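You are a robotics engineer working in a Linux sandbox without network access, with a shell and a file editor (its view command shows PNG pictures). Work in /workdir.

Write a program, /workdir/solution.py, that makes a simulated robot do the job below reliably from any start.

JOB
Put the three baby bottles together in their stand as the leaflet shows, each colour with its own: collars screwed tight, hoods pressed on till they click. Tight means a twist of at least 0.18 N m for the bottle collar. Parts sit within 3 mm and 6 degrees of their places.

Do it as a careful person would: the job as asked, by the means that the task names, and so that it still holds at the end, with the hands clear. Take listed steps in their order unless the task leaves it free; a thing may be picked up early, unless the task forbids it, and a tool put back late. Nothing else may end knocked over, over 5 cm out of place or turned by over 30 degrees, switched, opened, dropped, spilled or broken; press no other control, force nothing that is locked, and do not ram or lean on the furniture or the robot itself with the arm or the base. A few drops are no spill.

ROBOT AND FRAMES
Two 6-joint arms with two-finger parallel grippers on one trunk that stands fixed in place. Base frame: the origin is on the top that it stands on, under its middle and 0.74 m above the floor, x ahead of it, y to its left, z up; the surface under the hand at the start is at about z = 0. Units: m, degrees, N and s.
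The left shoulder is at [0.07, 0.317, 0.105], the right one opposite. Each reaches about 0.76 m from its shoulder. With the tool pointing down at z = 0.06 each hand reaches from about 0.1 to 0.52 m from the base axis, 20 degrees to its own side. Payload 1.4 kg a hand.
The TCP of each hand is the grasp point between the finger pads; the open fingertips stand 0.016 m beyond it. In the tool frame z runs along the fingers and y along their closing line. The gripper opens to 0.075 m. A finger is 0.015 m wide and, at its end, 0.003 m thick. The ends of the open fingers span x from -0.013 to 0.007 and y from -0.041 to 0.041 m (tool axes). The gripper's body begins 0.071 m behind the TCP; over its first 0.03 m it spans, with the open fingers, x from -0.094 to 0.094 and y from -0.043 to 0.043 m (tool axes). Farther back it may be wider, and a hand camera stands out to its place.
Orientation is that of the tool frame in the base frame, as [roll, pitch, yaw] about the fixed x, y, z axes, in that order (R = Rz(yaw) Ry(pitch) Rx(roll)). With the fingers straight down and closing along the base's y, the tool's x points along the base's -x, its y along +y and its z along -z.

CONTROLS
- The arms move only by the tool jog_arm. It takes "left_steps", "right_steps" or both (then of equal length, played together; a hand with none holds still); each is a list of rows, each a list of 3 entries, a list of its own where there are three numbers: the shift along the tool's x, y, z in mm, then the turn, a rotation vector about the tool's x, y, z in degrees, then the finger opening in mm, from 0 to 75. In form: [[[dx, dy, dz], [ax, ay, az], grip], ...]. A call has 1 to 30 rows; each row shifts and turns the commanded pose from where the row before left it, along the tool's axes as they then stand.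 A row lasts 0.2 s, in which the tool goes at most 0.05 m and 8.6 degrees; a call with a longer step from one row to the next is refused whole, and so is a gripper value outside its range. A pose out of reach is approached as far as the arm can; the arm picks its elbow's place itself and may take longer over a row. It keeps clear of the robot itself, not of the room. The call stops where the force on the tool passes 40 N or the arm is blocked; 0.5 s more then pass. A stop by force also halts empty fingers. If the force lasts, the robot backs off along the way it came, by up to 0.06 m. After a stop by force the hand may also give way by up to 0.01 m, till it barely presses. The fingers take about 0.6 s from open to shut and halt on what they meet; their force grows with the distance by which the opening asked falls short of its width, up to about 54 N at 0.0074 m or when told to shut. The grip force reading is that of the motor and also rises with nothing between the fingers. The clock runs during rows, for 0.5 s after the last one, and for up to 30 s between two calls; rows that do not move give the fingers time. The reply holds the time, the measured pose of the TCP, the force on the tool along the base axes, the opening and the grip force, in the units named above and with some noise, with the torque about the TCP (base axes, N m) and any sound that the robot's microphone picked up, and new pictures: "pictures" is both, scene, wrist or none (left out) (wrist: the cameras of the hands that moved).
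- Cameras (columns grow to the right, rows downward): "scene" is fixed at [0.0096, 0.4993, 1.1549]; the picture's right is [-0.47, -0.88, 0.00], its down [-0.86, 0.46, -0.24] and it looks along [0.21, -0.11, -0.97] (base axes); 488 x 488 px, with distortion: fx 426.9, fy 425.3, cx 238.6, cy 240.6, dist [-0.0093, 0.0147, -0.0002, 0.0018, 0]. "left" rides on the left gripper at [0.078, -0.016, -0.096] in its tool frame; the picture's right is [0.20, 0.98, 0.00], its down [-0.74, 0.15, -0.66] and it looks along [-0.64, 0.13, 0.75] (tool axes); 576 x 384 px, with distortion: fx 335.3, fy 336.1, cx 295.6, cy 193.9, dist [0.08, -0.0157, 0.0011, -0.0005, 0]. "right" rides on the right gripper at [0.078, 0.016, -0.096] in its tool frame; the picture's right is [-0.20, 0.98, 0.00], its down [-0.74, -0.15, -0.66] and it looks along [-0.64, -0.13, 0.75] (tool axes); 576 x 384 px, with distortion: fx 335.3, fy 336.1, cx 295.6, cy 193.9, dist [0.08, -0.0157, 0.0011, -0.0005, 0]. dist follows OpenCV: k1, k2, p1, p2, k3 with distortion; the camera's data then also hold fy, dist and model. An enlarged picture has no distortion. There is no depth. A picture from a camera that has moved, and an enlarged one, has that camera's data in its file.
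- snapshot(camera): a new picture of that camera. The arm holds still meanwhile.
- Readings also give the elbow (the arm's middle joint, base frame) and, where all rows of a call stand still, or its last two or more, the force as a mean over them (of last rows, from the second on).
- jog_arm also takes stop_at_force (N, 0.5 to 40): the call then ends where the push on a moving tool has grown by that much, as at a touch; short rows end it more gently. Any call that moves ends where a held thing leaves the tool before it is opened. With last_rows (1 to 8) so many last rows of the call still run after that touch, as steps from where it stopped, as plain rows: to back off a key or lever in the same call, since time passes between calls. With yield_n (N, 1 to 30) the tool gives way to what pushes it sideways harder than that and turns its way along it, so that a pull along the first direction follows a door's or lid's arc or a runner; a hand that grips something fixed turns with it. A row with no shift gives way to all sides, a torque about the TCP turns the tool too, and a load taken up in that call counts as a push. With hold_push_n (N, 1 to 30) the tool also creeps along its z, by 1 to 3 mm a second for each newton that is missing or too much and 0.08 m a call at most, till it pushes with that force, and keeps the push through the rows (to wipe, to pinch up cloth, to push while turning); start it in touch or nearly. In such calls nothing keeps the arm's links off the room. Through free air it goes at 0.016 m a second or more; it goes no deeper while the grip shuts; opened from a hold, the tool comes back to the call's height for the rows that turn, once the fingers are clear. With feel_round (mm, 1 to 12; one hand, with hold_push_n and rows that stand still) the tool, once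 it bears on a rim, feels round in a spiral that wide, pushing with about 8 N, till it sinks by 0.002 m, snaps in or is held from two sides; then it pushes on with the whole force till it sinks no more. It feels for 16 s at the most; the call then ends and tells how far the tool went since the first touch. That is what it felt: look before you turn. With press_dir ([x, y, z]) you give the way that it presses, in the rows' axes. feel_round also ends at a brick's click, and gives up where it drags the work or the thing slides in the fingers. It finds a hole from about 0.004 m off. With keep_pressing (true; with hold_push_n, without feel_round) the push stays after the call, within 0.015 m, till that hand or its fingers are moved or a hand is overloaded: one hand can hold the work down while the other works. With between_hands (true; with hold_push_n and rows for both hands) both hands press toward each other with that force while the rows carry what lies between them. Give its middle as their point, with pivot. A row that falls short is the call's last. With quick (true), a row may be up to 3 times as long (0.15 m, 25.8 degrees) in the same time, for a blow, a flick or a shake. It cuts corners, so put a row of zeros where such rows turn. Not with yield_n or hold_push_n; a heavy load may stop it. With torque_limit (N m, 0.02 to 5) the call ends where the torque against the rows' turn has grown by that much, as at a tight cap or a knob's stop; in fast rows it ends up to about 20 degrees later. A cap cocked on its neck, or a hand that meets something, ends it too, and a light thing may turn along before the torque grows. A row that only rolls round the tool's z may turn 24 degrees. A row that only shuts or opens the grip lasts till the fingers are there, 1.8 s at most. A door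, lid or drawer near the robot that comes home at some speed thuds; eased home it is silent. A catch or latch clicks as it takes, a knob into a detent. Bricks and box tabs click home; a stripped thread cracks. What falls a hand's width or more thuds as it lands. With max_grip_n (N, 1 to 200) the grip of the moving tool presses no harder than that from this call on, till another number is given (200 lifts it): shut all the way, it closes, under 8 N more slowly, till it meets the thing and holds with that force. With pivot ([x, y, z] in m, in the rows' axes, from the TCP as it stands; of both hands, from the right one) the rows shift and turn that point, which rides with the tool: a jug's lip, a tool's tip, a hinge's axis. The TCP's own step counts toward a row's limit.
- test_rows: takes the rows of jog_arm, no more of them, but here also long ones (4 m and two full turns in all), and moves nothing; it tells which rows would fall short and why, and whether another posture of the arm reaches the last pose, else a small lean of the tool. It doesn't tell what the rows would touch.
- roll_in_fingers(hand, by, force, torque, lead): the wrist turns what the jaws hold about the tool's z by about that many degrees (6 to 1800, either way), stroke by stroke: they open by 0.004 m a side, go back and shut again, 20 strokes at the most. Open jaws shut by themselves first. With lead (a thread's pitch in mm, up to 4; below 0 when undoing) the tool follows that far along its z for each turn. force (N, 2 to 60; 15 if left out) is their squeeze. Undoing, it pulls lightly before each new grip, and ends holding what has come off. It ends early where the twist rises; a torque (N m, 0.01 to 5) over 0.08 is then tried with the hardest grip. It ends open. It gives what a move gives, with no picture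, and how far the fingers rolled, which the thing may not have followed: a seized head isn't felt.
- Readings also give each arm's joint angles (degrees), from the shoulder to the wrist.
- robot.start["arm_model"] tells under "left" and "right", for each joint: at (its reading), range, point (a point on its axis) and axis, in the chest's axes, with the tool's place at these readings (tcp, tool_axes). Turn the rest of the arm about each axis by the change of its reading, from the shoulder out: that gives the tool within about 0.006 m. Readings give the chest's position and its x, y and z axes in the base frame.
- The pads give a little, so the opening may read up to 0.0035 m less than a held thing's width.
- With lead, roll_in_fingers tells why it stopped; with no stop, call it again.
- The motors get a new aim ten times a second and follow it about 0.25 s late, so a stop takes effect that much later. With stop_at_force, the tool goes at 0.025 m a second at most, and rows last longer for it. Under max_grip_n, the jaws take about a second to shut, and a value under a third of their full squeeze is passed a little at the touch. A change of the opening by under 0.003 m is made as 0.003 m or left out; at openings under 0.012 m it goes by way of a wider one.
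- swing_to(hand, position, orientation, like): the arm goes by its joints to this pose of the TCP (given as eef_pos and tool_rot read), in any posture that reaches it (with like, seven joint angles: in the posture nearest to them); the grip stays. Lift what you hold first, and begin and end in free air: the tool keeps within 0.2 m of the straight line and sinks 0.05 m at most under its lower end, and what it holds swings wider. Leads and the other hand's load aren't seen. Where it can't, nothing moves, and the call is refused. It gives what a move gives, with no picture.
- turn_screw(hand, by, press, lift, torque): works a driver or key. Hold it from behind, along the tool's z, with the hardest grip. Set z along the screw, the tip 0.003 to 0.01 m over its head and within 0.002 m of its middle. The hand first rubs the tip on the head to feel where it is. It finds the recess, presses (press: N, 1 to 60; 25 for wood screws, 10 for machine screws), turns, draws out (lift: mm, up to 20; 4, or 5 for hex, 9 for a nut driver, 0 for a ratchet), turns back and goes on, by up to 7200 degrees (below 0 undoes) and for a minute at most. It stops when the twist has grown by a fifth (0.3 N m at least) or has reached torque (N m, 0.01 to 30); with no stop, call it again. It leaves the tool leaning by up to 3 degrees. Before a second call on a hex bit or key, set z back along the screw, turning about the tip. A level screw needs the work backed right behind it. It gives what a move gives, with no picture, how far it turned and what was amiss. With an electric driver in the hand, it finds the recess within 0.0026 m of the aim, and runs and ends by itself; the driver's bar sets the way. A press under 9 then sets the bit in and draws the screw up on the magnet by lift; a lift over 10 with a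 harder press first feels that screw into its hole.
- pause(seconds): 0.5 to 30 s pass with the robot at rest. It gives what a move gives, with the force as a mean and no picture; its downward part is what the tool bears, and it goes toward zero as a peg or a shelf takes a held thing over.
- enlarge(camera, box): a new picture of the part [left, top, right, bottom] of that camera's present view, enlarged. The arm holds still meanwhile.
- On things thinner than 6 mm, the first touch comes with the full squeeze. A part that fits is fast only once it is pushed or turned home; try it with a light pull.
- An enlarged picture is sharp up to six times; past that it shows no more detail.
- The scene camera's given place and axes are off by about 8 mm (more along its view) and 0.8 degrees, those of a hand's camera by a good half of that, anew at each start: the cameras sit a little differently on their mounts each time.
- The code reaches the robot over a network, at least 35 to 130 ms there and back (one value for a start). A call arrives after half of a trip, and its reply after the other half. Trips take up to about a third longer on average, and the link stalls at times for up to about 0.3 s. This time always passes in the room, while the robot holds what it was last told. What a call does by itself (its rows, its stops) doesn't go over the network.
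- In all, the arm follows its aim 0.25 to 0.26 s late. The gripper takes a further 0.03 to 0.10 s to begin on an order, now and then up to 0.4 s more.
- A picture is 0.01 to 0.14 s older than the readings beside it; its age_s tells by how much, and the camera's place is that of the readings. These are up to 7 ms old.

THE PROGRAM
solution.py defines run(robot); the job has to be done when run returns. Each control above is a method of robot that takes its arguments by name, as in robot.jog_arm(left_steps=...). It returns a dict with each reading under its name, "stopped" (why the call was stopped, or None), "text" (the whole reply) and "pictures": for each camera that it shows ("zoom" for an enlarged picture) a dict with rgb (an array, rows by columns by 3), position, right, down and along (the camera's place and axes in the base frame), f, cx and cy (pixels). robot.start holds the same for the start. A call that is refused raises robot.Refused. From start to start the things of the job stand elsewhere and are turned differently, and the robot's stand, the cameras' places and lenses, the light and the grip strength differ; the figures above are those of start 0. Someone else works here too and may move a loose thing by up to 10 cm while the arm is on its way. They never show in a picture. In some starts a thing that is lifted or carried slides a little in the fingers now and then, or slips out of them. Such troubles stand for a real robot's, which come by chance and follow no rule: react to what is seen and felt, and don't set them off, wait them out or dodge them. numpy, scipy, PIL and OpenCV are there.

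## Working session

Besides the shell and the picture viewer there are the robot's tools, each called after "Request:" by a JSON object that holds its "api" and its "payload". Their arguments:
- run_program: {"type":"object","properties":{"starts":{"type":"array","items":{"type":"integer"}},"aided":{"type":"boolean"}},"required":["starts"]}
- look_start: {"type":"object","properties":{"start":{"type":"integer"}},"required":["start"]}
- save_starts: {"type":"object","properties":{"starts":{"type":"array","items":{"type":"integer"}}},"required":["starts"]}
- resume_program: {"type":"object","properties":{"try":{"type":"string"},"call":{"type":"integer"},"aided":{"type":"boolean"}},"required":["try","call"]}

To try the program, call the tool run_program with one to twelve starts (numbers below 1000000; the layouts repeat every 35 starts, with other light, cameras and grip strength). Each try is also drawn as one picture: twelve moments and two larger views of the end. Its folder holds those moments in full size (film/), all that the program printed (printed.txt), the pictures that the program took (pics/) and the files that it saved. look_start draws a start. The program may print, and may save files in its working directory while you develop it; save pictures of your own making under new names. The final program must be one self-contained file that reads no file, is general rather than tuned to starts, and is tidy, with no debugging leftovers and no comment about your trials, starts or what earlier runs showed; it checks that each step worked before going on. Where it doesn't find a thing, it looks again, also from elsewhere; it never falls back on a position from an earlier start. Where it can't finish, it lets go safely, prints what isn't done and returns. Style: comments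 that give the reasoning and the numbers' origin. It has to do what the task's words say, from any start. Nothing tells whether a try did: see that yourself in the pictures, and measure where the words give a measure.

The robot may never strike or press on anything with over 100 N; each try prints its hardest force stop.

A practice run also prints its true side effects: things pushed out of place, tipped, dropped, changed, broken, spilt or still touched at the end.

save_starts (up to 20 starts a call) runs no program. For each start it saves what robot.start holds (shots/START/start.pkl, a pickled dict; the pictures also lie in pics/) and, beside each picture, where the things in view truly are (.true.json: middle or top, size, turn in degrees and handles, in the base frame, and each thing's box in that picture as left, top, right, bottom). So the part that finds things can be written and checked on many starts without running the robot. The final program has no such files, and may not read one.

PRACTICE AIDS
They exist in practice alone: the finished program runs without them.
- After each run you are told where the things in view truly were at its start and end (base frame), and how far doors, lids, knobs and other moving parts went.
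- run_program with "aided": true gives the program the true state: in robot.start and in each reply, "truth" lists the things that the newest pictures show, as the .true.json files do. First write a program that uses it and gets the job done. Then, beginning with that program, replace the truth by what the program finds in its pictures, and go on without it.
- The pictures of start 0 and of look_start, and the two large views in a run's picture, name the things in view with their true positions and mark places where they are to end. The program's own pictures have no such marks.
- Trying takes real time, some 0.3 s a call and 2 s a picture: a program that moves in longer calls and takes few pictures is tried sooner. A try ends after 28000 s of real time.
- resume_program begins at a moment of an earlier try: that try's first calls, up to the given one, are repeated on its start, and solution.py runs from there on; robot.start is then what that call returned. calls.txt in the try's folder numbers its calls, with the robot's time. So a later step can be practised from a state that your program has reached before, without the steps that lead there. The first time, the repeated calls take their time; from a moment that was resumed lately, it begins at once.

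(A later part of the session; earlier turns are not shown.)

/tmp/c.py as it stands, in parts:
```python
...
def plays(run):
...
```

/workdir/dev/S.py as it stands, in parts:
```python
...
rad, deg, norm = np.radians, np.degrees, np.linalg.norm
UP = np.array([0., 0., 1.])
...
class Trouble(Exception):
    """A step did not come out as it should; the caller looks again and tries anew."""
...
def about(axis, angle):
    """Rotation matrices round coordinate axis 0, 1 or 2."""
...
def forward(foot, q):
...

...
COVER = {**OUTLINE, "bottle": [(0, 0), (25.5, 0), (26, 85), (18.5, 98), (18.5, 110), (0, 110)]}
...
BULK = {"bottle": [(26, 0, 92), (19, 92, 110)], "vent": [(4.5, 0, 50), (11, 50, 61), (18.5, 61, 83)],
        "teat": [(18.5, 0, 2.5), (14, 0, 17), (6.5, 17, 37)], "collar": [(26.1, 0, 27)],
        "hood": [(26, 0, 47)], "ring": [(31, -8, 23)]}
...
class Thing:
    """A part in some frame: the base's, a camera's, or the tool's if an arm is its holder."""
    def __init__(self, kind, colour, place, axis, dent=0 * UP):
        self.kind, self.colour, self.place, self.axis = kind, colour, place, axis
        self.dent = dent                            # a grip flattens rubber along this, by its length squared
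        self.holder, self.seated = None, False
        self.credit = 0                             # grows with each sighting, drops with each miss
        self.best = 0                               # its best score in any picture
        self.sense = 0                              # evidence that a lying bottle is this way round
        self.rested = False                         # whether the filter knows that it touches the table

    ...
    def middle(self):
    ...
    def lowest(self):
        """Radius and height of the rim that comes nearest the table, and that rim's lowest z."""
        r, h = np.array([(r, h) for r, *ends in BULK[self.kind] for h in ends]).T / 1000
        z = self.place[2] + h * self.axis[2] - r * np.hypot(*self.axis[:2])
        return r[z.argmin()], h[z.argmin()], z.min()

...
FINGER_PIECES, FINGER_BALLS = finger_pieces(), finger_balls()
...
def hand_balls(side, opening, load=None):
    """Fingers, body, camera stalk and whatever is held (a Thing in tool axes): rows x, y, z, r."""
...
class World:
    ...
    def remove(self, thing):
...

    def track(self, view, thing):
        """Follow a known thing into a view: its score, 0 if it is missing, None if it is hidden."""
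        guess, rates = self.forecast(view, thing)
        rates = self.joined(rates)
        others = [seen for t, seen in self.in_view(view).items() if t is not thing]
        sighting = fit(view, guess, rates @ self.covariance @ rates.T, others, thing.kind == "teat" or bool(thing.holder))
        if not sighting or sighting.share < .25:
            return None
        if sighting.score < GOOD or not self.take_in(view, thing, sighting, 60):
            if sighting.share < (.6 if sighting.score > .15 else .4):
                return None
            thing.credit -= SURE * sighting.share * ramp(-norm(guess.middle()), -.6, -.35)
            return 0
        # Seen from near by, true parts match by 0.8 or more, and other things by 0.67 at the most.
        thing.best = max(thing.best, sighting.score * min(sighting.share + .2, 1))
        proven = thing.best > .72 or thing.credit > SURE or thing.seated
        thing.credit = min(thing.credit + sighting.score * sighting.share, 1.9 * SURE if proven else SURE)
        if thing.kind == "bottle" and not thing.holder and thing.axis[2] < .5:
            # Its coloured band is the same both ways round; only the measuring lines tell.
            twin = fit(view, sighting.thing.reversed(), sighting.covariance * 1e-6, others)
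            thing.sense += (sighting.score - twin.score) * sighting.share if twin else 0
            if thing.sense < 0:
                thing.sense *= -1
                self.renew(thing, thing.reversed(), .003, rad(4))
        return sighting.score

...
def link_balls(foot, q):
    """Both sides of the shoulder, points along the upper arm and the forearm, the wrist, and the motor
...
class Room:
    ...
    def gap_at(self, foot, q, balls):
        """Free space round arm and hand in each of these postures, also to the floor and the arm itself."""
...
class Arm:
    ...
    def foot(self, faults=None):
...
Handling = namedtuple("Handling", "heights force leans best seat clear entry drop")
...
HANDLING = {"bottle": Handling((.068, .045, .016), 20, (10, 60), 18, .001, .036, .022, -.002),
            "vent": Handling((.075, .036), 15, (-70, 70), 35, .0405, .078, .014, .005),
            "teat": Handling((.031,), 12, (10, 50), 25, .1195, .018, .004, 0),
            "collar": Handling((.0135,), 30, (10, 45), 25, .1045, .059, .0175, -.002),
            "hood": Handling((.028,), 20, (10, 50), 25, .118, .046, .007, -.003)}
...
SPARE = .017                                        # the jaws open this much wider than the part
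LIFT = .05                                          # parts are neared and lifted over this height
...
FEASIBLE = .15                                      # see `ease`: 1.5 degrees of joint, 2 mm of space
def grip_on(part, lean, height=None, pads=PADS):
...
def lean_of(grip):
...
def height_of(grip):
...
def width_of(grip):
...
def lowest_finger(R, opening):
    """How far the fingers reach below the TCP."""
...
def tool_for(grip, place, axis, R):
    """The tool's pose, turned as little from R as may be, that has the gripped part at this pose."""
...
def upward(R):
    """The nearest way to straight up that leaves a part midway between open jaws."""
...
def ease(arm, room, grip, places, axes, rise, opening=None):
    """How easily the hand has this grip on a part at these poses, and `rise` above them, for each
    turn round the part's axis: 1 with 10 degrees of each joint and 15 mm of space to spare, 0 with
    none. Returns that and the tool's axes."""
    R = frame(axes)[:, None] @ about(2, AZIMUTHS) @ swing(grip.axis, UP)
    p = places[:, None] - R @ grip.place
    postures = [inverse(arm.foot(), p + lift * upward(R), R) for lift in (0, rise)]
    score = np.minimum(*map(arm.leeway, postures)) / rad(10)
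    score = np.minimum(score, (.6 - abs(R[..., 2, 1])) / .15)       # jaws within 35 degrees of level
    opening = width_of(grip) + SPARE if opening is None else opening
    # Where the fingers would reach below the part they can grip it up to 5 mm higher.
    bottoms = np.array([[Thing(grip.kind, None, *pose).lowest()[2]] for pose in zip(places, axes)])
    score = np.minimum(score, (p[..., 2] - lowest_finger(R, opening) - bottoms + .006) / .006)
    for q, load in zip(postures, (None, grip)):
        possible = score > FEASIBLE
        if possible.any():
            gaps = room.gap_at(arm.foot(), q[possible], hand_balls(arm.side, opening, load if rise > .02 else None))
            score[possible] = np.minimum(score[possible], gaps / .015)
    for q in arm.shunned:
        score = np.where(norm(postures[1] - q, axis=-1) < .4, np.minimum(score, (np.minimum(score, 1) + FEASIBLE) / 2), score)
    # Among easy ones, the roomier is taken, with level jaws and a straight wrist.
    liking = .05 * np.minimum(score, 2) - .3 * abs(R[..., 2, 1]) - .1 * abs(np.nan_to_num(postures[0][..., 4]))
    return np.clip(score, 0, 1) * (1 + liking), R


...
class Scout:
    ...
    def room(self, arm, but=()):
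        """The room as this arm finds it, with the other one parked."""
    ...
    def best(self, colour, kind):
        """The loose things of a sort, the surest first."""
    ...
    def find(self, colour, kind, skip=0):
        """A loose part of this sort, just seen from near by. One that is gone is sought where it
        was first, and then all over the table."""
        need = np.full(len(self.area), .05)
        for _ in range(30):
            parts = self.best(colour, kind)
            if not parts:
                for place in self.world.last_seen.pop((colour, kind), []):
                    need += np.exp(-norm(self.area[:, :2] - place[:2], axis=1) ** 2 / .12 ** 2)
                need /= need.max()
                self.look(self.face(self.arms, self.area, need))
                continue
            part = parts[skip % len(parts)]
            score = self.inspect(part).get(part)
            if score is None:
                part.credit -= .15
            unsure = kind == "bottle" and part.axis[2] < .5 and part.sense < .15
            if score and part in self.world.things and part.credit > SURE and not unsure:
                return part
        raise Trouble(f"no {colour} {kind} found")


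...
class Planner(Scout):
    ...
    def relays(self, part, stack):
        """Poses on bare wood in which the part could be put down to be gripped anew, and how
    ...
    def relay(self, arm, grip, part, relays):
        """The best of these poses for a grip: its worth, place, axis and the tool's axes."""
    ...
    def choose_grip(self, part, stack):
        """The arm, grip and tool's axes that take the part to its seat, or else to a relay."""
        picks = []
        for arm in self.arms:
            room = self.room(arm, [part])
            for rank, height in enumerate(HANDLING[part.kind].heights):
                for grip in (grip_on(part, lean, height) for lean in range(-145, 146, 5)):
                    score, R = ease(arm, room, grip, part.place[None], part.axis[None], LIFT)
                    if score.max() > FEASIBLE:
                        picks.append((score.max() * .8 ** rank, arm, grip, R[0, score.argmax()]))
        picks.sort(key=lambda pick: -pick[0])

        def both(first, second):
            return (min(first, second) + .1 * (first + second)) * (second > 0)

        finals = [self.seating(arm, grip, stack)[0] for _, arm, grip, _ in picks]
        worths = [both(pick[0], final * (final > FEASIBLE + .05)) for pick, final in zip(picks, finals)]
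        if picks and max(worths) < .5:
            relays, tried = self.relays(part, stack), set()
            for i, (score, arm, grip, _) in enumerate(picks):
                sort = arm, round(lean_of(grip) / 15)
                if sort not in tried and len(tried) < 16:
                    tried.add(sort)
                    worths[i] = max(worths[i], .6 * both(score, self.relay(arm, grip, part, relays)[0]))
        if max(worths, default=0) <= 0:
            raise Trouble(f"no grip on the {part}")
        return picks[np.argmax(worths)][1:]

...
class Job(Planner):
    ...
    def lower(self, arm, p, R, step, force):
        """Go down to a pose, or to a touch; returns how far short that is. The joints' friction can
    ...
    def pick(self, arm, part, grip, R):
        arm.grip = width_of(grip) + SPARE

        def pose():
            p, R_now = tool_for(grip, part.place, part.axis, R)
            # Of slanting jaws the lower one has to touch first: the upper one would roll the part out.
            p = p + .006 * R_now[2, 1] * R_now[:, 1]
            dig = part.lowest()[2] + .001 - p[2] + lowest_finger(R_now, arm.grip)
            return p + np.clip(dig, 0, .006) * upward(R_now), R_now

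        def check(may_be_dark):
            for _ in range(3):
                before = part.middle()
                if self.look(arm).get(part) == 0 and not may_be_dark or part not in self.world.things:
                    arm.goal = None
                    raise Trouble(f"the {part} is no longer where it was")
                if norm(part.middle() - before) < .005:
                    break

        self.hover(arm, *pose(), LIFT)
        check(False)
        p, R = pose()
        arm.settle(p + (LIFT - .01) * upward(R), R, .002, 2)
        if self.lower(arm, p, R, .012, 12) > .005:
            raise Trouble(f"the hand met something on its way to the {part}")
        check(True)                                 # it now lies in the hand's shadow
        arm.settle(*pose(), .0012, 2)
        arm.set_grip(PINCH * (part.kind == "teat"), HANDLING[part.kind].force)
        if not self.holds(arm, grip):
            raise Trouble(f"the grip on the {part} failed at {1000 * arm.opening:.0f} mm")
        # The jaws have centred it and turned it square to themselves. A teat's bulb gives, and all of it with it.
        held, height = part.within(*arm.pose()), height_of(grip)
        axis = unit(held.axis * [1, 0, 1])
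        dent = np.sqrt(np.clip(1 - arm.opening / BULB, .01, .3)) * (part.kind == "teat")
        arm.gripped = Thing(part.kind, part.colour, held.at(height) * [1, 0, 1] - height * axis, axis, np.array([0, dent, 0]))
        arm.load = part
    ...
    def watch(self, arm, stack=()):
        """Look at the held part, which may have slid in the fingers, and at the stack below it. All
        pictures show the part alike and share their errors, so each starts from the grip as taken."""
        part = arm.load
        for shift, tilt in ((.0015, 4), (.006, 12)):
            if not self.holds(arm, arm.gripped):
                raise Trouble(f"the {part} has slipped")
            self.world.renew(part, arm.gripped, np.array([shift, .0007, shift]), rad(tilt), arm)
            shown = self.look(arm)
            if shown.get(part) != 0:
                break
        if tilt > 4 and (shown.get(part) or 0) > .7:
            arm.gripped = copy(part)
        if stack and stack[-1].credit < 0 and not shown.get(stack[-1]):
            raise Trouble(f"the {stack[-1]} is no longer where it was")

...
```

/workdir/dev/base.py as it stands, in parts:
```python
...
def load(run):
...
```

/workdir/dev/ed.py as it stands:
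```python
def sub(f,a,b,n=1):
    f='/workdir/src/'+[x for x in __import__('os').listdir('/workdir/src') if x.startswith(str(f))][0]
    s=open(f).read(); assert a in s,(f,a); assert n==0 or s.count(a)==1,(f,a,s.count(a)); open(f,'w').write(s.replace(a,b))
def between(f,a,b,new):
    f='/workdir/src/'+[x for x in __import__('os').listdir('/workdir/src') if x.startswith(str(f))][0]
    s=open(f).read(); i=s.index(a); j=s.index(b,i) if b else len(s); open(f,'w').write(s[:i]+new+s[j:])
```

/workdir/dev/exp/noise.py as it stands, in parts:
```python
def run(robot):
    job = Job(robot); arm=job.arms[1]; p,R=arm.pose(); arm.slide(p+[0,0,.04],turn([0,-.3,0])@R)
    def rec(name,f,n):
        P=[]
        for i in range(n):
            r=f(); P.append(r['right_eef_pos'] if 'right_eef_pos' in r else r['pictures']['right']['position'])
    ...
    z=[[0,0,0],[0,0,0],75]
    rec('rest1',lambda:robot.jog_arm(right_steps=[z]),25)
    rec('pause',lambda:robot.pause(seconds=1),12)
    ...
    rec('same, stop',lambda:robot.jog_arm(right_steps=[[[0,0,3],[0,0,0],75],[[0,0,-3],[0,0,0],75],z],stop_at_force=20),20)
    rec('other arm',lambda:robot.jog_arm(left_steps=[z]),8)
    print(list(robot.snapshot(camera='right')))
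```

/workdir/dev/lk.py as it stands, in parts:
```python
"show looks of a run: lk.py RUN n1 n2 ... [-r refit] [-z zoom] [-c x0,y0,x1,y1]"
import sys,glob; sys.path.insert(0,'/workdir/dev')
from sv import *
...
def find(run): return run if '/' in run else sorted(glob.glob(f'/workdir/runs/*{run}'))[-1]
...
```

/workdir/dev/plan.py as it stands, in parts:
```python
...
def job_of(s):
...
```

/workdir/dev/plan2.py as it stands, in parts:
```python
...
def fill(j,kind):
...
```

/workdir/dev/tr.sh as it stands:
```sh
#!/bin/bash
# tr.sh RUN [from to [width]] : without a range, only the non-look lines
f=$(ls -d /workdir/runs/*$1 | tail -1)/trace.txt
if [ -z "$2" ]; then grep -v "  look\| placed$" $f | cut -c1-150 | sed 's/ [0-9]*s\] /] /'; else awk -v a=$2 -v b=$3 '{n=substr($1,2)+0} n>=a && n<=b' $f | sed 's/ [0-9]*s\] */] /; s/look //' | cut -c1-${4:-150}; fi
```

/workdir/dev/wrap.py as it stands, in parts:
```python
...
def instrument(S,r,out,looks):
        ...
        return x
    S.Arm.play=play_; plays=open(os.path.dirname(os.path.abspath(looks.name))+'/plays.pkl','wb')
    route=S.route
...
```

```bash
cd /workdir; f(){ dev/tr.sh $1 $2 $3 200 | sed 's/ [gpy][rch][0-9]*\/[0-9]*[?!]*//g'; echo; }; f 027_start35 198 215; python3 dev/cl.py 027_start35 204 208 | cut -c1-160; f 027_start6 206 250;  python3 dev/cl.py 027_start6 212 216 | cut -c1-160; f 027_start4 425 440; f 027_start9 345 358; f 027_start15 335 347
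```

```text
[200] l  sits<accept bt94/10 yb83/3 gb75/3 e(-5.7,0.0,0.9) t2/0
[200] sits True [1.24 0.67 0.85] tilt 1.9
[200] green bottle placed
[202] l  inspect<find bv92/10
[202] grip blue vent [0.46 0.72 0.01] axis [0.87 0.48 0.07] left lean 110 h 36 q [46. 53. 53. 47. -2. 18.] 0.8s
[204] l  check<pick bv93/7 e(-12.3,0.1,-3.3) t86/85
[207] trouble: the hand met something on its way to the blue vent
[211] l  inspect<find bv86/10 e(-10.5,-3.9,-3.2) t86/85 bt94/10
[211] grip blue vent [0.46 0.72 0.01] axis [0.87 0.49 0.07] left lean 125 h 75 q [49. 51. 61. 30. 12. 16.] 0.9s
[213] l  check<pick 

205 l 4 d [11.2  3.5 29.7] g26 p [431.4 696.3  54.9] o26.5 F [3. 2. 0.]  
206 l 6 d [17.6  1.5 35.8] g26 stop=12 p [429.7 699.5  26.4] o26.5 F [4. 3. 5.]  6 (left): the force on the tool changed by as much 
207 l 3 d [3.5 1.5 8.1] g26 stop=12 p [428.8 700.   24.2] o26.5 F [-1. -3.  9.]  
208 l 3 d [ 1.  -2.7 -8.1] g26 p [429.9 698.9  26.2] o26.5 F [-0.  0.  3.]  
[206] l  sits<accept 
[208] l  inspect<sits bv92/7 e(0.4,-0.4,-1.2) t0/0 gb62/10 e(-0.1,-0.5,-0.3) t1/0 yb79/7
[208] sits True [ 0.15  0.51 -0.86] tilt 0.5
[208] blue vent placed
[210] l  inspect<find bv77/10 bt86/10
[210] grip blue vent [0.13 0.43 0.02] axis [-0.63 -0.77  0.09] left lean -90 h 36 q [ 41.   1. 132.  55. -19. -11.] 0.9s
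[212] l  check<pick bv82/5 bv72/10 e(2.0,1.5,0.9) t85/85 bt73/4 bt86/6
[215] trouble: the hand met something on its way to the blue vent
[219] l  inspect<find bv87/10 bv93/10 e(5.7,-1.2,0.3) t85/85 bt78/10
[219] grip blue vent [0.13 0.43 0.02] axis [-0.63 -0.77  0.09] left lean -90 h 36 q [ 41.   1. 133.  55. -19. -10.] 0.8s
[221] l  check<pick bv86/4 bv70/10! bt69/4 bt87/6 +blue vent[0.13 0.44 0.01] -blue vent
[221] trouble: the blue vent is no longer where it was
[224] l  inspect<find bv93/10
[224] grip blue vent [0.13 0.43 0.02] axis [-0.66 -0.75  0.1 ] left lean -90 h 36 q [ 41.   1. 133.  54. -19.  -8.] 1.0s
[226] l  check<pick bv79/3 bv73/10 e(2.7,2.5,-0.3) t84/85 bt73/5 bt82/7
[229] l  check<pick bv77/10 e(2.8,2.5,0.1) t85/85
[235] l  watch<pick bv*87/7 e(3.2,0.9,2.7) t85/85 bv81/7 bt70/3
[235] set_down blue vent
[237] l  watch<set_down bv*88/7 e(2.8,0.4,1.5) t79/78 bt93/5 bt77/10
[239] let_go off [0. 0. 0.] F [1.1 0.6 3.3] stopped in row 6 (left hand): the force on the too
[242] l  set_down bv91/10 e(1.8,0.3,1.7) t76/78 bt78/10
[244] l  inspect<find bv72/10 bv95/10 e(1.8,0.3,0.2) t77/78 bt93/10 gb80/5 pb83/10 e(-0.0,-0.2,0.7) t0/0
[244] grip blue vent [0.27 0.3  0.02] axis [-0.68 -0.69  0.23] left lean 60 h 75 q [-21. -40. 161.  35.  -9. 108.] 0.3s
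[245] trouble: the left arm was out of reach
[248] l  inspect<find bv89/10 e(1.7,0.4,0.3) t77/78 gb74/10 yb76/10 e(0.1,-1.3,-1.0) t1/0
[248] grip blue vent [0.27 0.3  0.02] axis [-0.68 -0.69  0.22] left lean -45 h 75 q [-16. -23. 148.  38. -28. -58.] 0.2s
[250] l  check<pick bv80/7 bv90/9 e(1.7,0.4,0.2) t77/78 bt83/8 bt78/3 bt67/10

213 l 4 d [-3.9  0.1 31.2] g26 p [157.7 438.   61.4] o26.5 F [1. 0. 1.]  
214 l 6 d [-4.2 -3.8 39. ] g26 stop=12 p [149.8 443.4  31.4] o26.5 F [1. 2. 3.]  5 (left): the force on the tool changed by as much 
215 l 3 d [-2.5 -0.2  7.9] g26 stop=12 p [149.7 443.6  31.3] o26.5 F [2. 1. 4.]  2 (left): the force on the tool changed by as much 
216 l 3 d [ 3.3 -0.7  0.7] g26 p [149.5 443.1  31.2] o26.5 F [4. 2. 6.]  
[428] l  watch<line_up bv*81/4 e(1.6,-1.1,0.7) t1/1 bv90/3 bv93/3 pb85/6 e(0.7,-1.1,1.6) t1/0 yb96/6 gb92/10
[431] l  watch<line_up bv*82/4 e(3.0,-0.9,1.2) t1/2 bv88/3 bv87/3 pb91/5 e(0.8,-1.1,1.6) t1/0 yb95/6 gb93/9
[434] l  watch<line_up bv*80/4 e(1.8,-1.7,0.3) t1/1 bv89/3 bv87/3 pb90/6 e(0.8,-1.2,1.6) t1/0 yb95/6 gb93/9
[435] trouble: the left arm was out of reach
[437] put blue vent lean 44 open 0.0351 q [-16. -49. 139.  52.  24.  30.]
[439] l  watch<line_up bv*85/8 e(3.2,-1.5,1.0) t1/2 bv93/4

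[346] l  check<pick bt90/10 e(-3.5,0.7,1.9) t22/22 yb79/4
[349] l  check<pick bt87/10 e(-3.4,0.7,1.9) t22/22
[353] l  watch<pick bt*82/7 e(-1.4,1.9,3.7) t20/19 yb82/6
[353] put beige teat lean 28 open 0.0105 q [-46.  40.  44.  68.   3.   9.]
[355] l  watch<line_up bt*89/7 e(-0.3,1.3,0.8) t3/4 bv88/4 e(-2.0,-0.2,-1.2) t1/0 pb91/7 bt86/10 bt84/10 gb81/10
[355] trouble: the left arm does not reach
[357] set_down beige teat

[335] l  inspect<find bt92/10 pb78/5 bt96/10 yb80/10 gb85/10
[335] grip beige teat [0.18 0.39 0.02] axis [-0.04 -0.29  0.96] left lean 20 h 31 q [ 23. -33. 147.  61.   5. 102.] 0.1s
[338] l  check<pick bt92/9 e(-4.0,-1.5,3.2) t17/16 bt78/10 yb93/4
[342] l  check<pick bt26/10! bt89/4
[344] trouble: the grip on the beige teat failed at 10 mm
```

```bash
cd /workdir; python3 - <<'E'
import sys; sys.path.insert(0,'/workdir/dev')
from lk import *
for run,n in (('027_start6',245),('027_start4',435)):
    L=load(find(run)); d=L[n][3]; t=d['text']; i=t.find('out of reach'); print(t[max(0,i-200):i+300].replace('\n',' | ')); print(d['left_joint angles'], len(L[n][2]['left_steps']))
    f=open(find(run)+'/plays.pkl','rb')
    while True:
        r=pickle.load(f)
        if r['n']==n: print(deg(r['aims'][[0,len(r['aims'])//2,-1]]).round(),deg(r['m1']).round()); break
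E
```

```text
.2, 1.3] | left_ft_torque: [0.01, 0.02, 0.05] | left_opening: 0.0538 | left_gripper_force: 0.0 | left_joint angles: [17.6, -49.7, 0.0, 147.6, 59.7, 101.5, -106.1] | left_elbow: [-0.113, 0.355, 0.276] | left hand out of reach, approached as far as the arm can: row 19 (row 19: the arm would meet the robot's body; short by 0.004 m and 2.0 degrees) | right_eef_pos: [0.1116, -0.4701, 0.2071] | right_tool_rot: [177.7, 19.5, 104.9] | right_ft_force: [0.4, 0.4, -0.5] | right_ft_torque: [-0.04, 0.02, 0.02] | right_opening: 0.
[17.6, -49.7, 0.0, 147.6, 59.7, 101.5, -106.1] 21
[[-33. -24. 113.  81. -19. -35.]
 [-23. -38. 124.  68. -16.  45.]
 [-18. -50. 149.  59. -11. 108.]] [-18. -50. 148.  60. -12. 106.]
5, 2.0] | left_ft_torque: [0.02, 0.08, -0.03] | left_opening: 0.0351 | left_gripper_force: 8.9 | left_joint angles: [31.6, -51.7, 0.0, 138.1, 50.0, 90.6, -0.2] | left_elbow: [-0.0998, 0.3979, 0.2689] | left hand out of reach, approached as far as the arm can: row 3 (row 3: the arm would meet the robot's body; short by 0.004 m and 0.0 degrees) | right_eef_pos: [0.1028, -0.457, 0.2043] | right_tool_rot: [179.6, 16.7, 108.3] | right_ft_force: [0.0, -1.1, 0.8] | right_ft_torque: [-0.03, -0.04, 0.01] | right_opening: 0.06
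[31.6, -51.7, 0.0, 138.1, 50.0, 90.6, -0.2] 6
[[-32. -52. 139.  49.  -2.  -0.]
 [-33. -53. 140.  48.  -2.  -1.]
 [-33. -53. 141.  47.  -3.  -1.]] [-32. -52. 138.  50.  -1.   0.]
```

```bash
cd /workdir; python3 - <<'E'
import sys; sys.path.insert(0,'/workdir/dev')
from lk import *
Q=[]
for run in sorted(glob.glob('/workdir/runs/02*')):
    try: f=open(run+'/plays.pkl','rb')
    except: continue
    while True:
        try: r=pickle.load(f)
        except Exception: break
        if len(r['aims']):
            i=r['aims'][:,1].argmin()
            if r['aims'][i,1]<rad(-46): Q.append((run[-11:],r['n'],r['side'][0],r['ok'],deg(r['aims'][i]).round().astype(int).tolist()))
for q in Q: print(*q)
E
```

```text
022_start12 334 l True [-23, -46, 140, 50, -47, -47]
022_start12 337 l True [-23, -46, 140, 50, -47, -46]
022_start12 340 l True [-24, -46, 140, 50, -47, -48]
022_start12 346 l True [-22, -46, 143, 47, -46, -47]
022_start12 525 l True [5, -57, 132, 46, -4, -2]
022_start12 527 l True [3, -59, 138, 42, -6, -3]
022_start12 528 l True [3, -58, 138, 42, -6, -3]
022_start12 529 l True [3, -59, 138, 42, -6, -3]
022_start12 530 l True [3, -59, 138, 42, -6, -3]
022_start12 532 l True [3, -59, 138, 42, -6, -3]
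022_start12 533 l True [3, -59, 138, 42, -6, -3]
022_start12 534 l True [3, -59, 138, 42, -6, -3]
022_start12 535 l True [3, -59, 138, 42, -6, -3]
022_start12 537 l True [3, -59, 138, 42, -5, -3]
022_start12 538 l True [3, -59, 138, 42, -6, -3]
022_start12 539 l True [4, -59, 138, 42, -5, -2]
022_start12 540 l True [4, -59, 138, 42, -4, -2]
022_start12 542 l True [4, -59, 138, 42, -6, -2]
022_start12 543 l True [3, -60, 141, 41, -6, -3]
022_start12 544 l True [3, -60, 141, 41, -6, -3]
022_start12 545 l True [3, -60, 141, 41, -6, -2]
022_start12 546 l True [4, -60, 141, 41, -6, -2]
022_start12 548 l True [4, -59, 140, 41, -5, -2]
022_start12 549 l True [4, -60, 141, 41, -5, -2]
022_start12 550 l True [4, -59, 140, 41, -5, -2]
022_start12 551 l True [4, -60, 141, 41, -6, -2]
022_start12 553 l True [3, -59, 140, 41, -6, -3]
022_start12 554 l True [4, -60, 140, 41, -6, -2]
022_start12 555 l True [3, -59, 140, 41, -6, -3]
022_start12 556 l True [3, -59, 140, 41, -6, -3]
022_start12 558 l True [3, -60, 141, 41, -6, -2]
022_start12 559 l True [3, -60, 141, 41, -6, -2]
022_start12 560 l True [3, -60, 141, 41, -6, -2]
022_start12 561 l True [3, -60, 141, 41, -6, -2]
022_start12 563 l True [4, -60, 141, 41, -6, -3]
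022_start12 564 l True [3, -60, 141, 41, -6, -3]
022_start12 565 l True [3, -60, 141, 41, -6, -3]
022_start12 566 l True [3, -60, 141, 41, -6, -2]
022_start12 567 l True [3, -61, 143, 39, -6, -2]
022_start12 568 l True [3, -60, 140, 42, -5, -2]
022_start12 569 l True [3, -60, 141, 40, -6, -2]
022_start12 570 l True [3, -60, 141, 41, -6, -3]
022_start12 571 l True [3, -60, 141, 40, -6, -3]
022_start12 572 l True [3, -60, 141, 41, -6, -3]
022_start12 574 l True [3, -60, 141, 40, -6, -2]
022_start12 575 l True [3, -60, 141, 41, -6, -3]
022_start12 576 l True [3, -60, 141, 40, -6, -2]
022_start12 577 l True [3, -60, 141, 41, -6, -2]
022_start12 579 l True [4, -60, 141, 40, -6, -3]
022_start12 580 l True [3, -60, 141, 41, -6, -3]
022_start12 581 l True [3, -60, 141, 40, -6, -3]
022_start12 582 l True [3, -60, 141, 41, -6, -3]
022_start12 584 l True [3, -61, 143, 39, -6, -3]
022_start12 585 l True [4, -60, 140, 41, -5, -3]
022_start12 586 l True [3, -60, 141, 40, -6, -2]
022_start12 587 l True [4, -60, 141, 41, -5, -2]
022_start12 588 l True [3, -60, 141, 40, -6, -3]
022_start12 589 l True [3, -60, 141, 41, -6, -3]
022_start12 591 l True [3, -60, 141, 40, -6, -3]
022_start12 592 l True [3, -60, 141, 41, -6, -3]
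022_start12 593 l True [3, -60, 141, 40, -6, -3]
022_start12 594 l True [3, -60, 141, 41, -6, -3]
022_start12 596 l True [3, -61, 143, 39, -6, -2]
022_start12 598 l True [3, -59, 139, 42, -6, -2]
022_start12 600 l True [3, -53, 125, 51, -5, -5]
/022_start2 347 l True [3, -53, 139, 20, 2, 2]
/022_start2 349 l True [2, -55, 144, 14, 1, 3]
/022_start2 350 l True [2, -55, 145, 14, 1, 2]
/022_start2 351 l True [2, -55, 144, 14, 1, 2]
/022_start2 352 l True [2, -55, 144, 14, 1, 2]
/022_start2 354 l True [2, -58, 159, 3, 1, 2]
/022_start2 355 l True [2, -57, 159, 3, 1, 2]
/022_start2 356 l True [3, -58, 159, 3, 1, 2]
/022_start2 357 l True [2, -57, 158, 3, 0, 2]
/022_start2 359 l True [3, -58, 159, 3, 2, 2]
/022_start2 360 l True [3, -58, 159, 3, 2, 2]
/022_start2 361 l True [3, -58, 159, 3, 1, 2]
/022_start2 362 l True [3, -58, 159, 3, 2, 1]
/022_start2 364 l True [3, -58, 159, 3, 2, 3]
/022_start2 365 l True [3, -58, 159, 3, 1, 3]
/022_start2 366 l True [3, -58, 158, 3, 2, 3]
/022_start2 367 l True [3, -58, 159, 3, 1, 2]
/022_start2 369 l True [2, -58, 159, 3, 1, 2]
/022_start2 370 l True [3, -58, 159, 3, 2, 2]
/022_start2 371 l True [3, -58, 159, 3, 1, 1]
/022_start2 372 l True [3, -58, 159, 3, 1, 3]
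/022_start2 374 l True [2, -57, 159, 3, 1, 3]
/022_start2 375 l True [2, -58, 159, 3, 1, 3]
/022_start2 376 l True [3, -57, 158, 3, 2, 3]
/022_start2 377 l True [3, -58, 158, 3, 2, 3]
/022_start2 378 l True [3, -58, 159, 2, 2, 3]
/022_start2 380 l True [3, -58, 159, 4, 2, 2]
/022_start2 382 l True [2, -53, 139, 20, 1, -1]
026_start13 235 l True [-8, -46, 135, 72, -18, -36]
026_start13 237 l True [-8, -47, 137, 70, -17, -35]
026_start13 239 l False [-8, -48, 144, 65, -17, -35]
026_start13 240 l False [-8, -48, 144, 65, -17, -36]
026_start13 242 l True [-8, -47, 140, 69, -17, -35]
/026_start2 273 l True [1, -46, 146, 16, 0, 3]
/026_start2 275 l True [2, -47, 150, 13, 2, 2]
/026_start2 277 l True [2, -47, 147, 17, 2, 2]
026_start21 243 l True [-59, -48, 132, 61, -57, -48]
026_start21 245 l True [-59, -52, 147, 50, -58, -47]
026_start21 247 l True [-59, -53, 150, 47, -57, -48]
026_start21 249 l True [-59, -52, 147, 51, -57, -47]
026_start21 251 l True [-58, -46, 127, 65, -54, -49]
027_start13 185 l True [-9, -47, 135, 72, -17, -35]
027_start13 187 l True [-9, -47, 138, 70, -17, -36]
027_start13 189 l False [-9, -49, 145, 65, -18, -36]
027_start13 190 l False [-9, -48, 145, 65, -17, -35]
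027_start13 192 l True [-9, -48, 141, 68, -18, -36]
027_start13 262 l True [-24, -46, 149, 9, -23, -8]
027_start13 329 l True [-23, -48, 113, 84, -28, -34]
027_start13 331 l True [-21, -51, 119, 80, -26, -32]
027_start13 333 l True [-22, -58, 135, 71, -27, -34]
027_start13 335 l False [-23, -59, 138, 69, -28, -34]
027_start13 336 l True [-22, -59, 138, 71, -26, -32]
027_start13 337 l True [-22, -57, 134, 73, -28, -33]
027_start13 338 l True [-22, -58, 135, 72, -27, -33]
027_start13 339 l True [-23, -57, 135, 72, -27, -35]
027_start13 341 l True [-22, -58, 135, 72, -27, -33]
027_start13 343 l True [-21, -59, 138, 70, -27, -33]
027_start13 344 l True [-21, -59, 139, 72, -26, -32]
027_start13 345 l True [-21, -58, 137, 72, -26, -32]
027_start13 347 l True [-22, -59, 138, 70, -28, -34]
027_start13 348 l True [-21, -60, 139, 72, -26, -32]
027_start13 349 l True [-21, -58, 135, 72, -26, -32]
027_start13 350 l True [-23, -57, 135, 72, -27, -33]
027_start13 351 l True [-23, -56, 131, 74, -27, -33]
027_start13 352 l True [-21, -50, 120, 80, -25, -34]
027_start15 183 l True [-34, -47, 152, 24, 13, 11]
027_start15 184 l True [-34, -47, 152, 24, 13, 11]
027_start15 186 l True [-34, -47, 153, 23, 13, 11]
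027_start15 188 l True [-35, -47, 150, 27, 12, 11]
027_start15 253 l True [-42, -47, 143, 32, 0, 1]
027_start15 254 l True [-41, -47, 143, 33, 1, 3]
027_start15 256 l True [-41, -48, 146, 30, 1, 3]
027_start15 258 l True [-41, -47, 142, 34, 1, 3]
027_start35 244 l True [3, -48, 129, 43, -12, -15]
027_start35 246 l True [3, -53, 144, 33, -13, -14]
027_start35 248 l True [3, -53, 147, 31, -13, -14]
027_start35 250 l True [4, -52, 144, 34, -13, -14]
/027_start4 315 l True [-12, -54, 137, 27, 5, 0]
/027_start4 317 l True [-13, -58, 144, 21, 3, 0]
/027_start4 319 l True [-14, -63, 159, 11, 2, -1]
/027_start4 320 l True [-14, -63, 158, 11, 2, -1]
/027_start4 322 l True [-15, -63, 159, 11, 2, -1]
/027_start4 324 l True [-14, -63, 162, 8, 3, -2]
/027_start4 326 l True [-14, -62, 158, 12, 3, -2]
/027_start4 328 l True [-13, -55, 138, 26, 4, -2]
/027_start4 410 l True [-20, -50, 118, 59, -1, -12]
/027_start4 412 l True [-32, -46, 120, 61, -1, 0]
/027_start4 415 l True [-31, -52, 137, 50, -1, 0]
/027_start4 416 l True [-32, -52, 137, 50, -1, -1]
/027_start4 418 l True [-32, -53, 138, 49, -1, -1]
/027_start4 420 l True [-31, -51, 137, 51, 0, 0]
/027_start4 421 l True [-31, -51, 136, 51, 0, 0]
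/027_start4 423 l True [-32, -52, 139, 49, -2, -1]
/027_start4 424 l True [-32, -53, 141, 48, -2, -1]
/027_start4 425 l True [-32, -52, 138, 50, -2, -1]
/027_start4 426 l True [-31, -52, 137, 50, -1, 0]
/027_start4 427 l True [-32, -52, 138, 49, -1, -1]
/027_start4 429 l True [-33, -53, 138, 49, -3, -1]
/027_start4 430 l True [-33, -53, 138, 49, -3, -1]
/027_start4 432 l True [-31, -51, 137, 50, -1, 0]
/027_start4 433 l True [-32, -51, 138, 51, 0, 0]
/027_start4 435 l False [-33, -53, 141, 47, -3, -1]
/027_start4 436 l True [-32, -52, 138, 50, -1, 0]
/027_start4 437 l True [-32, -50, 135, 53, -1, 0]
/027_start4 438 l True [-30, -46, 124, 59, 2, 3]
/027_start4 443 l True [-15, -48, 135, 53, 24, 28]
/027_start4 444 l True [-15, -46, 135, 53, 24, 29]
/027_start4 446 l True [-15, -49, 139, 50, 24, 28]
/027_start4 448 l True [-15, -48, 135, 53, 23, 28]
/027_start6 245 l False [-18, -50, 149, 59, -11, 108]
/027_start6 246 l True [-18, -50, 148, 60, -12, 106]
/027_start7 226 l True [-20, -51, 133, 32, -8, -4]
/027_start7 228 l True [-18, -54, 139, 28, -6, -4]
/027_start7 229 l True [-18, -54, 139, 27, -6, -4]
/027_start7 231 l True [-18, -58, 154, 16, -6, -4]
/027_start7 233 l True [-18, -60, 158, 13, -5, -4]
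/027_start7 235 l True [-18, -59, 154, 16, -6, -4]
/027_start7 237 l True [-19, -52, 134, 31, -6, -7]
/027_start7 273 l True [-48, -47, 140, 67, -64, 105]
/027_start7 275 l True [-49, -47, 143, 64, -64, 104]
/027_start7 277 l True [-49, -47, 150, 58, -64, 104]
/027_start7 282 l True [-48, -48, 147, 61, -62, 106]
/027_start7 284 l True [-47, -46, 140, 67, -61, 104]
/027_start8 162 l True [-17, -47, 137, 5, 5, -6]
```

```bash
cd /workdir; python3 - <<'E'
import sys; sys.path.insert(0,'/workdir/dev')
from ed import *
sub('15','''        r, h = np.array([(r, h) for r, *ends in BULK[self.kind] for h in ends]).T / 1000
''','''        r, h = np.array(COVER[self.kind]).T / 1000
''')
sub('47','''    opening = width_of(grip) + SPARE if opening is None else opening
''','''    opening = width_of(grip) + SPARE if opening is None else opening
    shut = hand_balls(arm.side, width_of(grip))[:2 * len(FINGER_BALLS)]      # nothing else may come between
''')
sub('47','''            gaps = room.gap_at(arm.foot(), q[possible], hand_balls(arm.side, opening, load if rise > .02 else None))
''','''            gaps = room.gap_at(arm.foot(), q[possible], balls)
''')
sub('47','''    for q, load in zip(postures, (None, grip)):
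''','''    hands = np.r_[hand_balls(arm.side, opening), shut], hand_balls(arm.side, opening, grip if rise > .02 else None)
    for q, balls in zip(postures, hands):
''')
sub('30','''        if thing.kind == "bottle" and not thing.holder and thing.axis[2] < .5:
            # Its coloured band is the same both ways round; only the measuring lines tell.
''','''        if self.two_faced(thing):
''')
sub('30','''    def track(self, view, thing):''','''    def two_faced(self, thing):
        """Whether it may be the other way round. The band of a lying bottle is the same both ways, and so
        nearly is the outline of a fallen collar or hood; only printed lines and inner edges tell."""
        fallen = thing.kind in ("collar", "hood") and (thing.colour, thing.kind) in self.dropped
        return not (thing.holder or thing.seated) and (fallen or thing.kind == "bottle" and thing.axis[2] < .5)

    def track(self, view, thing):''')
sub('15','evidence that a lying bottle is this way round','evidence that it is this way round')
sub('50','''            unsure = kind == "bottle" and part.axis[2] < .5 and part.sense < .15
''','''            unsure = self.world.two_faced(part) and part.sense < (.15 if kind == "bottle" else .08)
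''')
between('60','        def pose():\n            p, R_now = tool_for','        def check(','''        def pose():
            p, R_now = tool_for(grip, part.place, part.axis, R)
            # Of slanting jaws the lower one has to touch first: the upper one would roll the part out.
            p = p + .006 * R_now[2, 1] * R_now[:, 1]
            dig = max(part.lowest()[2] + .001 + lowest_finger(R_now, arm.grip), ground) - p[2]
            # The fingertips reach 9 mm beyond the middle of the pads: any higher, they would miss the axis.
            if dig > .0095:
                raise Trouble(f"the hand met something on its way to the {part}")
            return p + max(dig, 0) * upward(R_now), R_now

''')
sub('60','''        arm.grip = width_of(grip) + SPARE

        def pose():''','''        arm.grip, ground = width_of(grip) + SPARE, 0

        def pose():''')
sub('60','''        if self.lower(arm, p, R, .012, 12) > .005:
            raise Trouble(f"the hand met something on its way to the {part}")
        check(True)                                 # it now lies in the hand's shadow
''','''        self.lower(arm, p, R, .012, 12)
        touched = bool(arm.halt)                    # the table or a board, whose friction would keep the jaws open
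        check(True)                                 # it now lies in the hand's shadow
        ground = (arm.pose()[0][2] + .001) * touched
''')
sub('60','''        """Look at the held part, which may have slid in the fingers, and at the stack below it. All
        pictures show the part alike and share their errors, so each starts from the grip as taken."""''','''        """Look at the held part, which may have slid in the fingers, and at the stack below it. All
        pictures show the part alike and share their errors, so each starts from the grip as taken."""''')
sub('60','''        if stack and stack[-1].credit < 0 and not shown.get(stack[-1]):
''','''        if stack and shown.get(part) == 0:
            raise Trouble(f"the {part} does not lie in the fingers as it did")
        if stack and stack[-1].credit < 0 and not shown.get(stack[-1]):
''')
E
python3 dev/mk.py; python3 - <<'E'
import sys; sys.path.insert(0,'/workdir/dev')
from lk import *
def own(side,q):
    balls=hand_balls(side,.04); p,R=forward(0,q); hand,links=p[:,None]+balls[:,:3]@R.swapaxes(1,2),link_balls(0,q)
    return (np.min([norm(hand-links[:,k,None],axis=-1) for k in range(5)],0)-.05-balls[:,3]).min(1)
out=[]
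for run in sorted(glob.glob('/workdir/runs/02*')):
    try: f=open(run+'/plays.pkl','rb')
    except: continue
    m=(1,)
    while True:
        try: r=pickle.load(f)
        except Exception: break
        if len(r['aims']): m=min(m,(round(own(r['side'],r['aims']).min(),3),r['n'],r['ok']))
    out.append((m,run[-11:]))
print(sorted(out)[:10])
E
```

```text
[((np.float64(-0.02), 344, True), '027_start13'), ((np.float64(-0.016), 239, False), '026_start13'), ((np.float64(-0.013), 435, False), '/027_start4'), ((np.float64(-0.008), 386, True), '027_start15'), ((np.float64(-0.002), 161, True), '/026_start3'), ((np.float64(0.004), 160, True), '027_start35'), ((np.float64(0.005), 174, False), '026_start21'), ((np.float64(0.005), 567, True), '022_start12'), ((np.float64(0.005), 707, True), '/022_start1'), ((np.float64(0.007), 280, True), '/027_start7')]
```

```bash
cd /workdir; python3 - <<'E'
import sys; sys.path.insert(0,'/workdir/dev')
from ed import *
sub('60','raise Trouble(f"the hand met something on its way to the {part}")','raise Trouble(f"the fingers do not get down round the {part}")')
E
python3 dev/mk.py; cat > dev/reach.py <<'E'
"map of the best pick ease for a lone part"
import sys; sys.path.insert(0,'/workdir/dev')
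from plan import *
kind,tilt=sys.argv[1],float(sys.argv[2]); j=job_of(11)
for t in [t for t in j.world.things]: j.world.remove(t)
j.leaflet=(.56,-.25,.2)
xs=np.arange(.02,.62,.03); ys=np.arange(.0,.84,.03); P=np.array([(x,y,0) for x in xs for y in ys]); rng=np.random.default_rng(0)
A=about(2,rng.uniform(0,6.3,len(P)))@about(1,rad(tilt))@UP
P=np.array([p-Thing(kind,None,0*UP,a).middle()*[1,1,0]-Thing(kind,None,0*UP,a).lowest()[2]*UP for p,a in zip(P,A)]); best=np.zeros(len(P))
for arm in j.arms:
    room=j.room(arm)
    for h in HANDLING[kind].heights:
        for lean in range(-145,146,10):
            todo=best<.95
            if todo.any(): best[todo]=np.maximum(best[todo],ease(arm,room,grip_on(Thing(kind,None,UP,UP),lean,h),P[todo],A[todo],LIFT)[0].max(1))
print(kind,tilt,'rows x from .02 by .03; columns y from 0 by .03')
for x,row in zip(xs,best.reshape(len(xs),-1)): print(f'{x:.2f}',''.join('#' if v<=FEASIBLE else '.' if v>.9 else str(int(v*10)) for v in row))
E
(python3 dev/reach.py hood 0 > /tmp/a.txt; python3 dev/reach.py teat 112 > /tmp/c.txt ) & python3 dev/reach.py teat 0 > /tmp/b.txt;  python3 dev/reach.py collar 180 > /tmp/d.txt; wait; paste <(tail -n+2 /tmp/a.txt) <(tail -n+2 /tmp/b.txt|cut -c6-) <(tail -n+2 /tmp/c.txt|cut -c6-) <(tail -n+2 /tmp/d.txt|cut -c6-)
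```

```text
0.02 ####...#######..............	####...5#####6..............	#####54########555555555532#	####8.4######34.............
0.05 ###2...#######..............	###8...2#####2..............	###4##5######115555555555532	###2..4#######4.............
0.08 ###....#######..............	##6....3#####4..............	##155#4########5555555555553	###...41######4.............
0.11 7.......#####2..............	........1####...............	42555#54######55555555555444	7......4#####44.............
0.14 ........7####...............	.........4##6...............	55555545####44555555555554#1	........4###446.............
0.17 ..........6.................	............................	55555554#44#4455555555554323	.........44444..............
0.20 ............................	............................	5555555554455555555555555342	..........46................
0.23 ............................	............................	5555555555555555555555555321	............................
0.26 ............................	............................	5555555555555555555555553441	............................
0.29 ............................	............................	5555555555555555555555555###	............................
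0.32 ............................	............................	5555555555555555555555344421	............................
0.35 ............................	............................	555555555555555555555552311#	............................
0.38 ............................	............................	55555555555555555555455242##	...........................6
0.41 ............................	............................	5555555555555555555355#542##	...........................1
0.44 ............................	............................	54455555555555555434331#1#1#	..........................11
0.47 ...........................#	...........................#	3545455555555554453431121###	.........................11#
0.50 ..........................##	..........................##	314244443455433454223###1###	........................11##
0.53 .........................###	.........................###	132433444544445#333#2#######	.......................111##
0.56 111111117...............####	33344446................####	#2#####315#23#31#3112#1#####	#######17.............11####
0.59 ########7.............8#####	########..............7#####	#########433#1##2#1#########	########7...........111#####
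```

```bash
cd /workdir; python3 dev/plan2.py collar 180 0 1 2 3; python3 dev/plan2.py teat 112 9 10 11 12;  cat > /tmp/g.py <<'E'
import sys; sys.path.insert(0,'/workdir/dev')
from plan2 import *
j=job_of(3); fill(j,'collar'); t=[t for t in j.world.things if t.kind=='collar'][0]; stack=j.stacks[t.colour]
t.axis=-UP; t.place=np.array([.3,.08,.0267]); rel=j.relays(t,stack); print(rel[2].max(),rel[2].min())
for arm in j.arms:
  for lean in (-145,-140,-135,-130,-125,125,130,135,140,145):
    g=grip_on(t,lean); print(arm.side,lean,ease(arm,j.room(arm,[t]),g,t.place[None],t.axis[None],LIFT)[0].max().round(2),j.relay(arm,g,t,rel)[0].round(2),end=' | ')
E
python3 /tmp/g.py
```

```text
0 [0.32 0.51] [ 0.  0. -1.] NOGRIP 1s
1 [ 0.46 -0.31] [-0.  0. -1.] NOGRIP 1s
2 [0.26 0.51] [-0.  0. -1.] NOGRIP 1s
3 [0.3  0.08] [-0.  0. -1.] NOGRIP 1s
9 [0.2  0.07] [-0.36  0.86 -0.37] l-80h31 >45 r25h31 seat1.1 2s
10 [0.29 0.28] [-0.78  0.5  -0.37] l-95h31 >45 l25h31 seat1.1 1s
11 [0.26 0.09] [-0.31  0.87 -0.37] l-80h31 >45 r25h31 seat1.1 2s
12 [0.24 0.43] [-0.18  0.91 -0.37] l95h31 >45 l25h31 seat1.1 2s
1.0105613031134641 0.03445723072485933
left -145 0.93 0.0 | left -140 0.92 0.0 | left -135 0.16 0.09 | left -130 0.0 0.09 | left -125 0.0 0.09 | left 125 0.0 0.09 | left 130 0.0 0.09 | left 135 0.0 0.09 | left 140 0.07 0.09 | left 145 0.43 0.0 | right -145 0.95 0.0 | right -140 0.93 0.0 | right -135 0.16 0.04 | right -130 0.0 0.04 | right -125 0.0 0.04 | right 125 0.0 0.09 | right 130 0.11 0.09 | right 135 0.0 0.04 | right 140 0.07 0.04 | right 145 0.25 0.0 | 
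```

```bash
cd /workdir; python3 - <<'E'
import sys; sys.path.insert(0,'/workdir/dev')
from ed import *
sub('47','"collar": Handling((.0135,), 30','"collar": Handling((.0135, .005), 30')
E
python3 dev/mk.py; python3 dev/plan2.py collar 180 0 1 2 3 4 5 6 & python3 dev/plan2.py collar 90 0 1 2 3 4 5 6 | sed 's/^/   /'; wait
```

```text
0 [0.32 0.51] [ 0.  0. -1.] l140h5 >90 r50h14 seat0.7 1s
1 [ 0.46 -0.31] [-0.  0. -1.] NOGRIP 1s
2 [0.26 0.51] [-0.  0. -1.] l140h5 >90 l50h14 seat0.7 1s
3 [0.3  0.08] [-0.  0. -1.] l140h5 >90 l50h14 seat0.7 1s
4 [0.4  0.04] [-0.  0. -1.] r140h5 >90 l50h14 seat0.7 1s
5 [0.47 0.09] [-0. -0. -1.] l140h5 >90 r50h14 seat0.7 1s
6 [0.33 0.03] [ 0.  0. -1.] r140h5 >90 l50h14 seat0.7 1s
   0 [0.32 0.51] [0.62 0.79 0.  ] l80h13 >45 l20h14 seat1.0 3s
   1 [ 0.46 -0.31] [-0.89  0.46  0.  ] r-85h14 >45 r20h14 seat1.0 2s
   2 [0.26 0.51] [-0.33  0.94  0.  ] l65h13 >30 l20h14 seat1.0 4s
   3 [0.3  0.08] [-0.82  0.57  0.  ] l-45h5 >30 l20h14 seat1.0 3s
   4 [0.4  0.04] [-1.    0.08  0.  ] l-50h14 >15 l20h14 seat1.0 3s
   5 [0.47 0.09] [-0.15 -0.99  0.  ] r-50h14 >15 r20h14 seat1.0 4s
   6 [0.33 0.03] [0.53 0.85 0.  ] l-80h13 >45 l20h14 seat1.0 3s
```

```bash
cd /workdir; python3 - <<'E'
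import sys; sys.path.insert(0,'/workdir/dev')
from ed import *
sub('60','''                sort = arm, round(lean_of(grip) / 15)
                if sort not in tried and len(tried) < 16:''','''                sort = arm, round(lean_of(grip) / 15), round(height_of(grip), 2)
                if sort not in tried and (len(tried) < 16 or max(worths) <= 0):''')
E
python3 dev/mk.py dev; python3 dev/plan2.py collar 180 1 7
```

```text
1 [0.32 0.14] [ 0.  0. -1.] r140h5 >90 l50h14 seat0.7 2s
7 [0.46 0.02] [-0.  0. -1.] l140h5 >90 r50h14 seat0.7 2s
```

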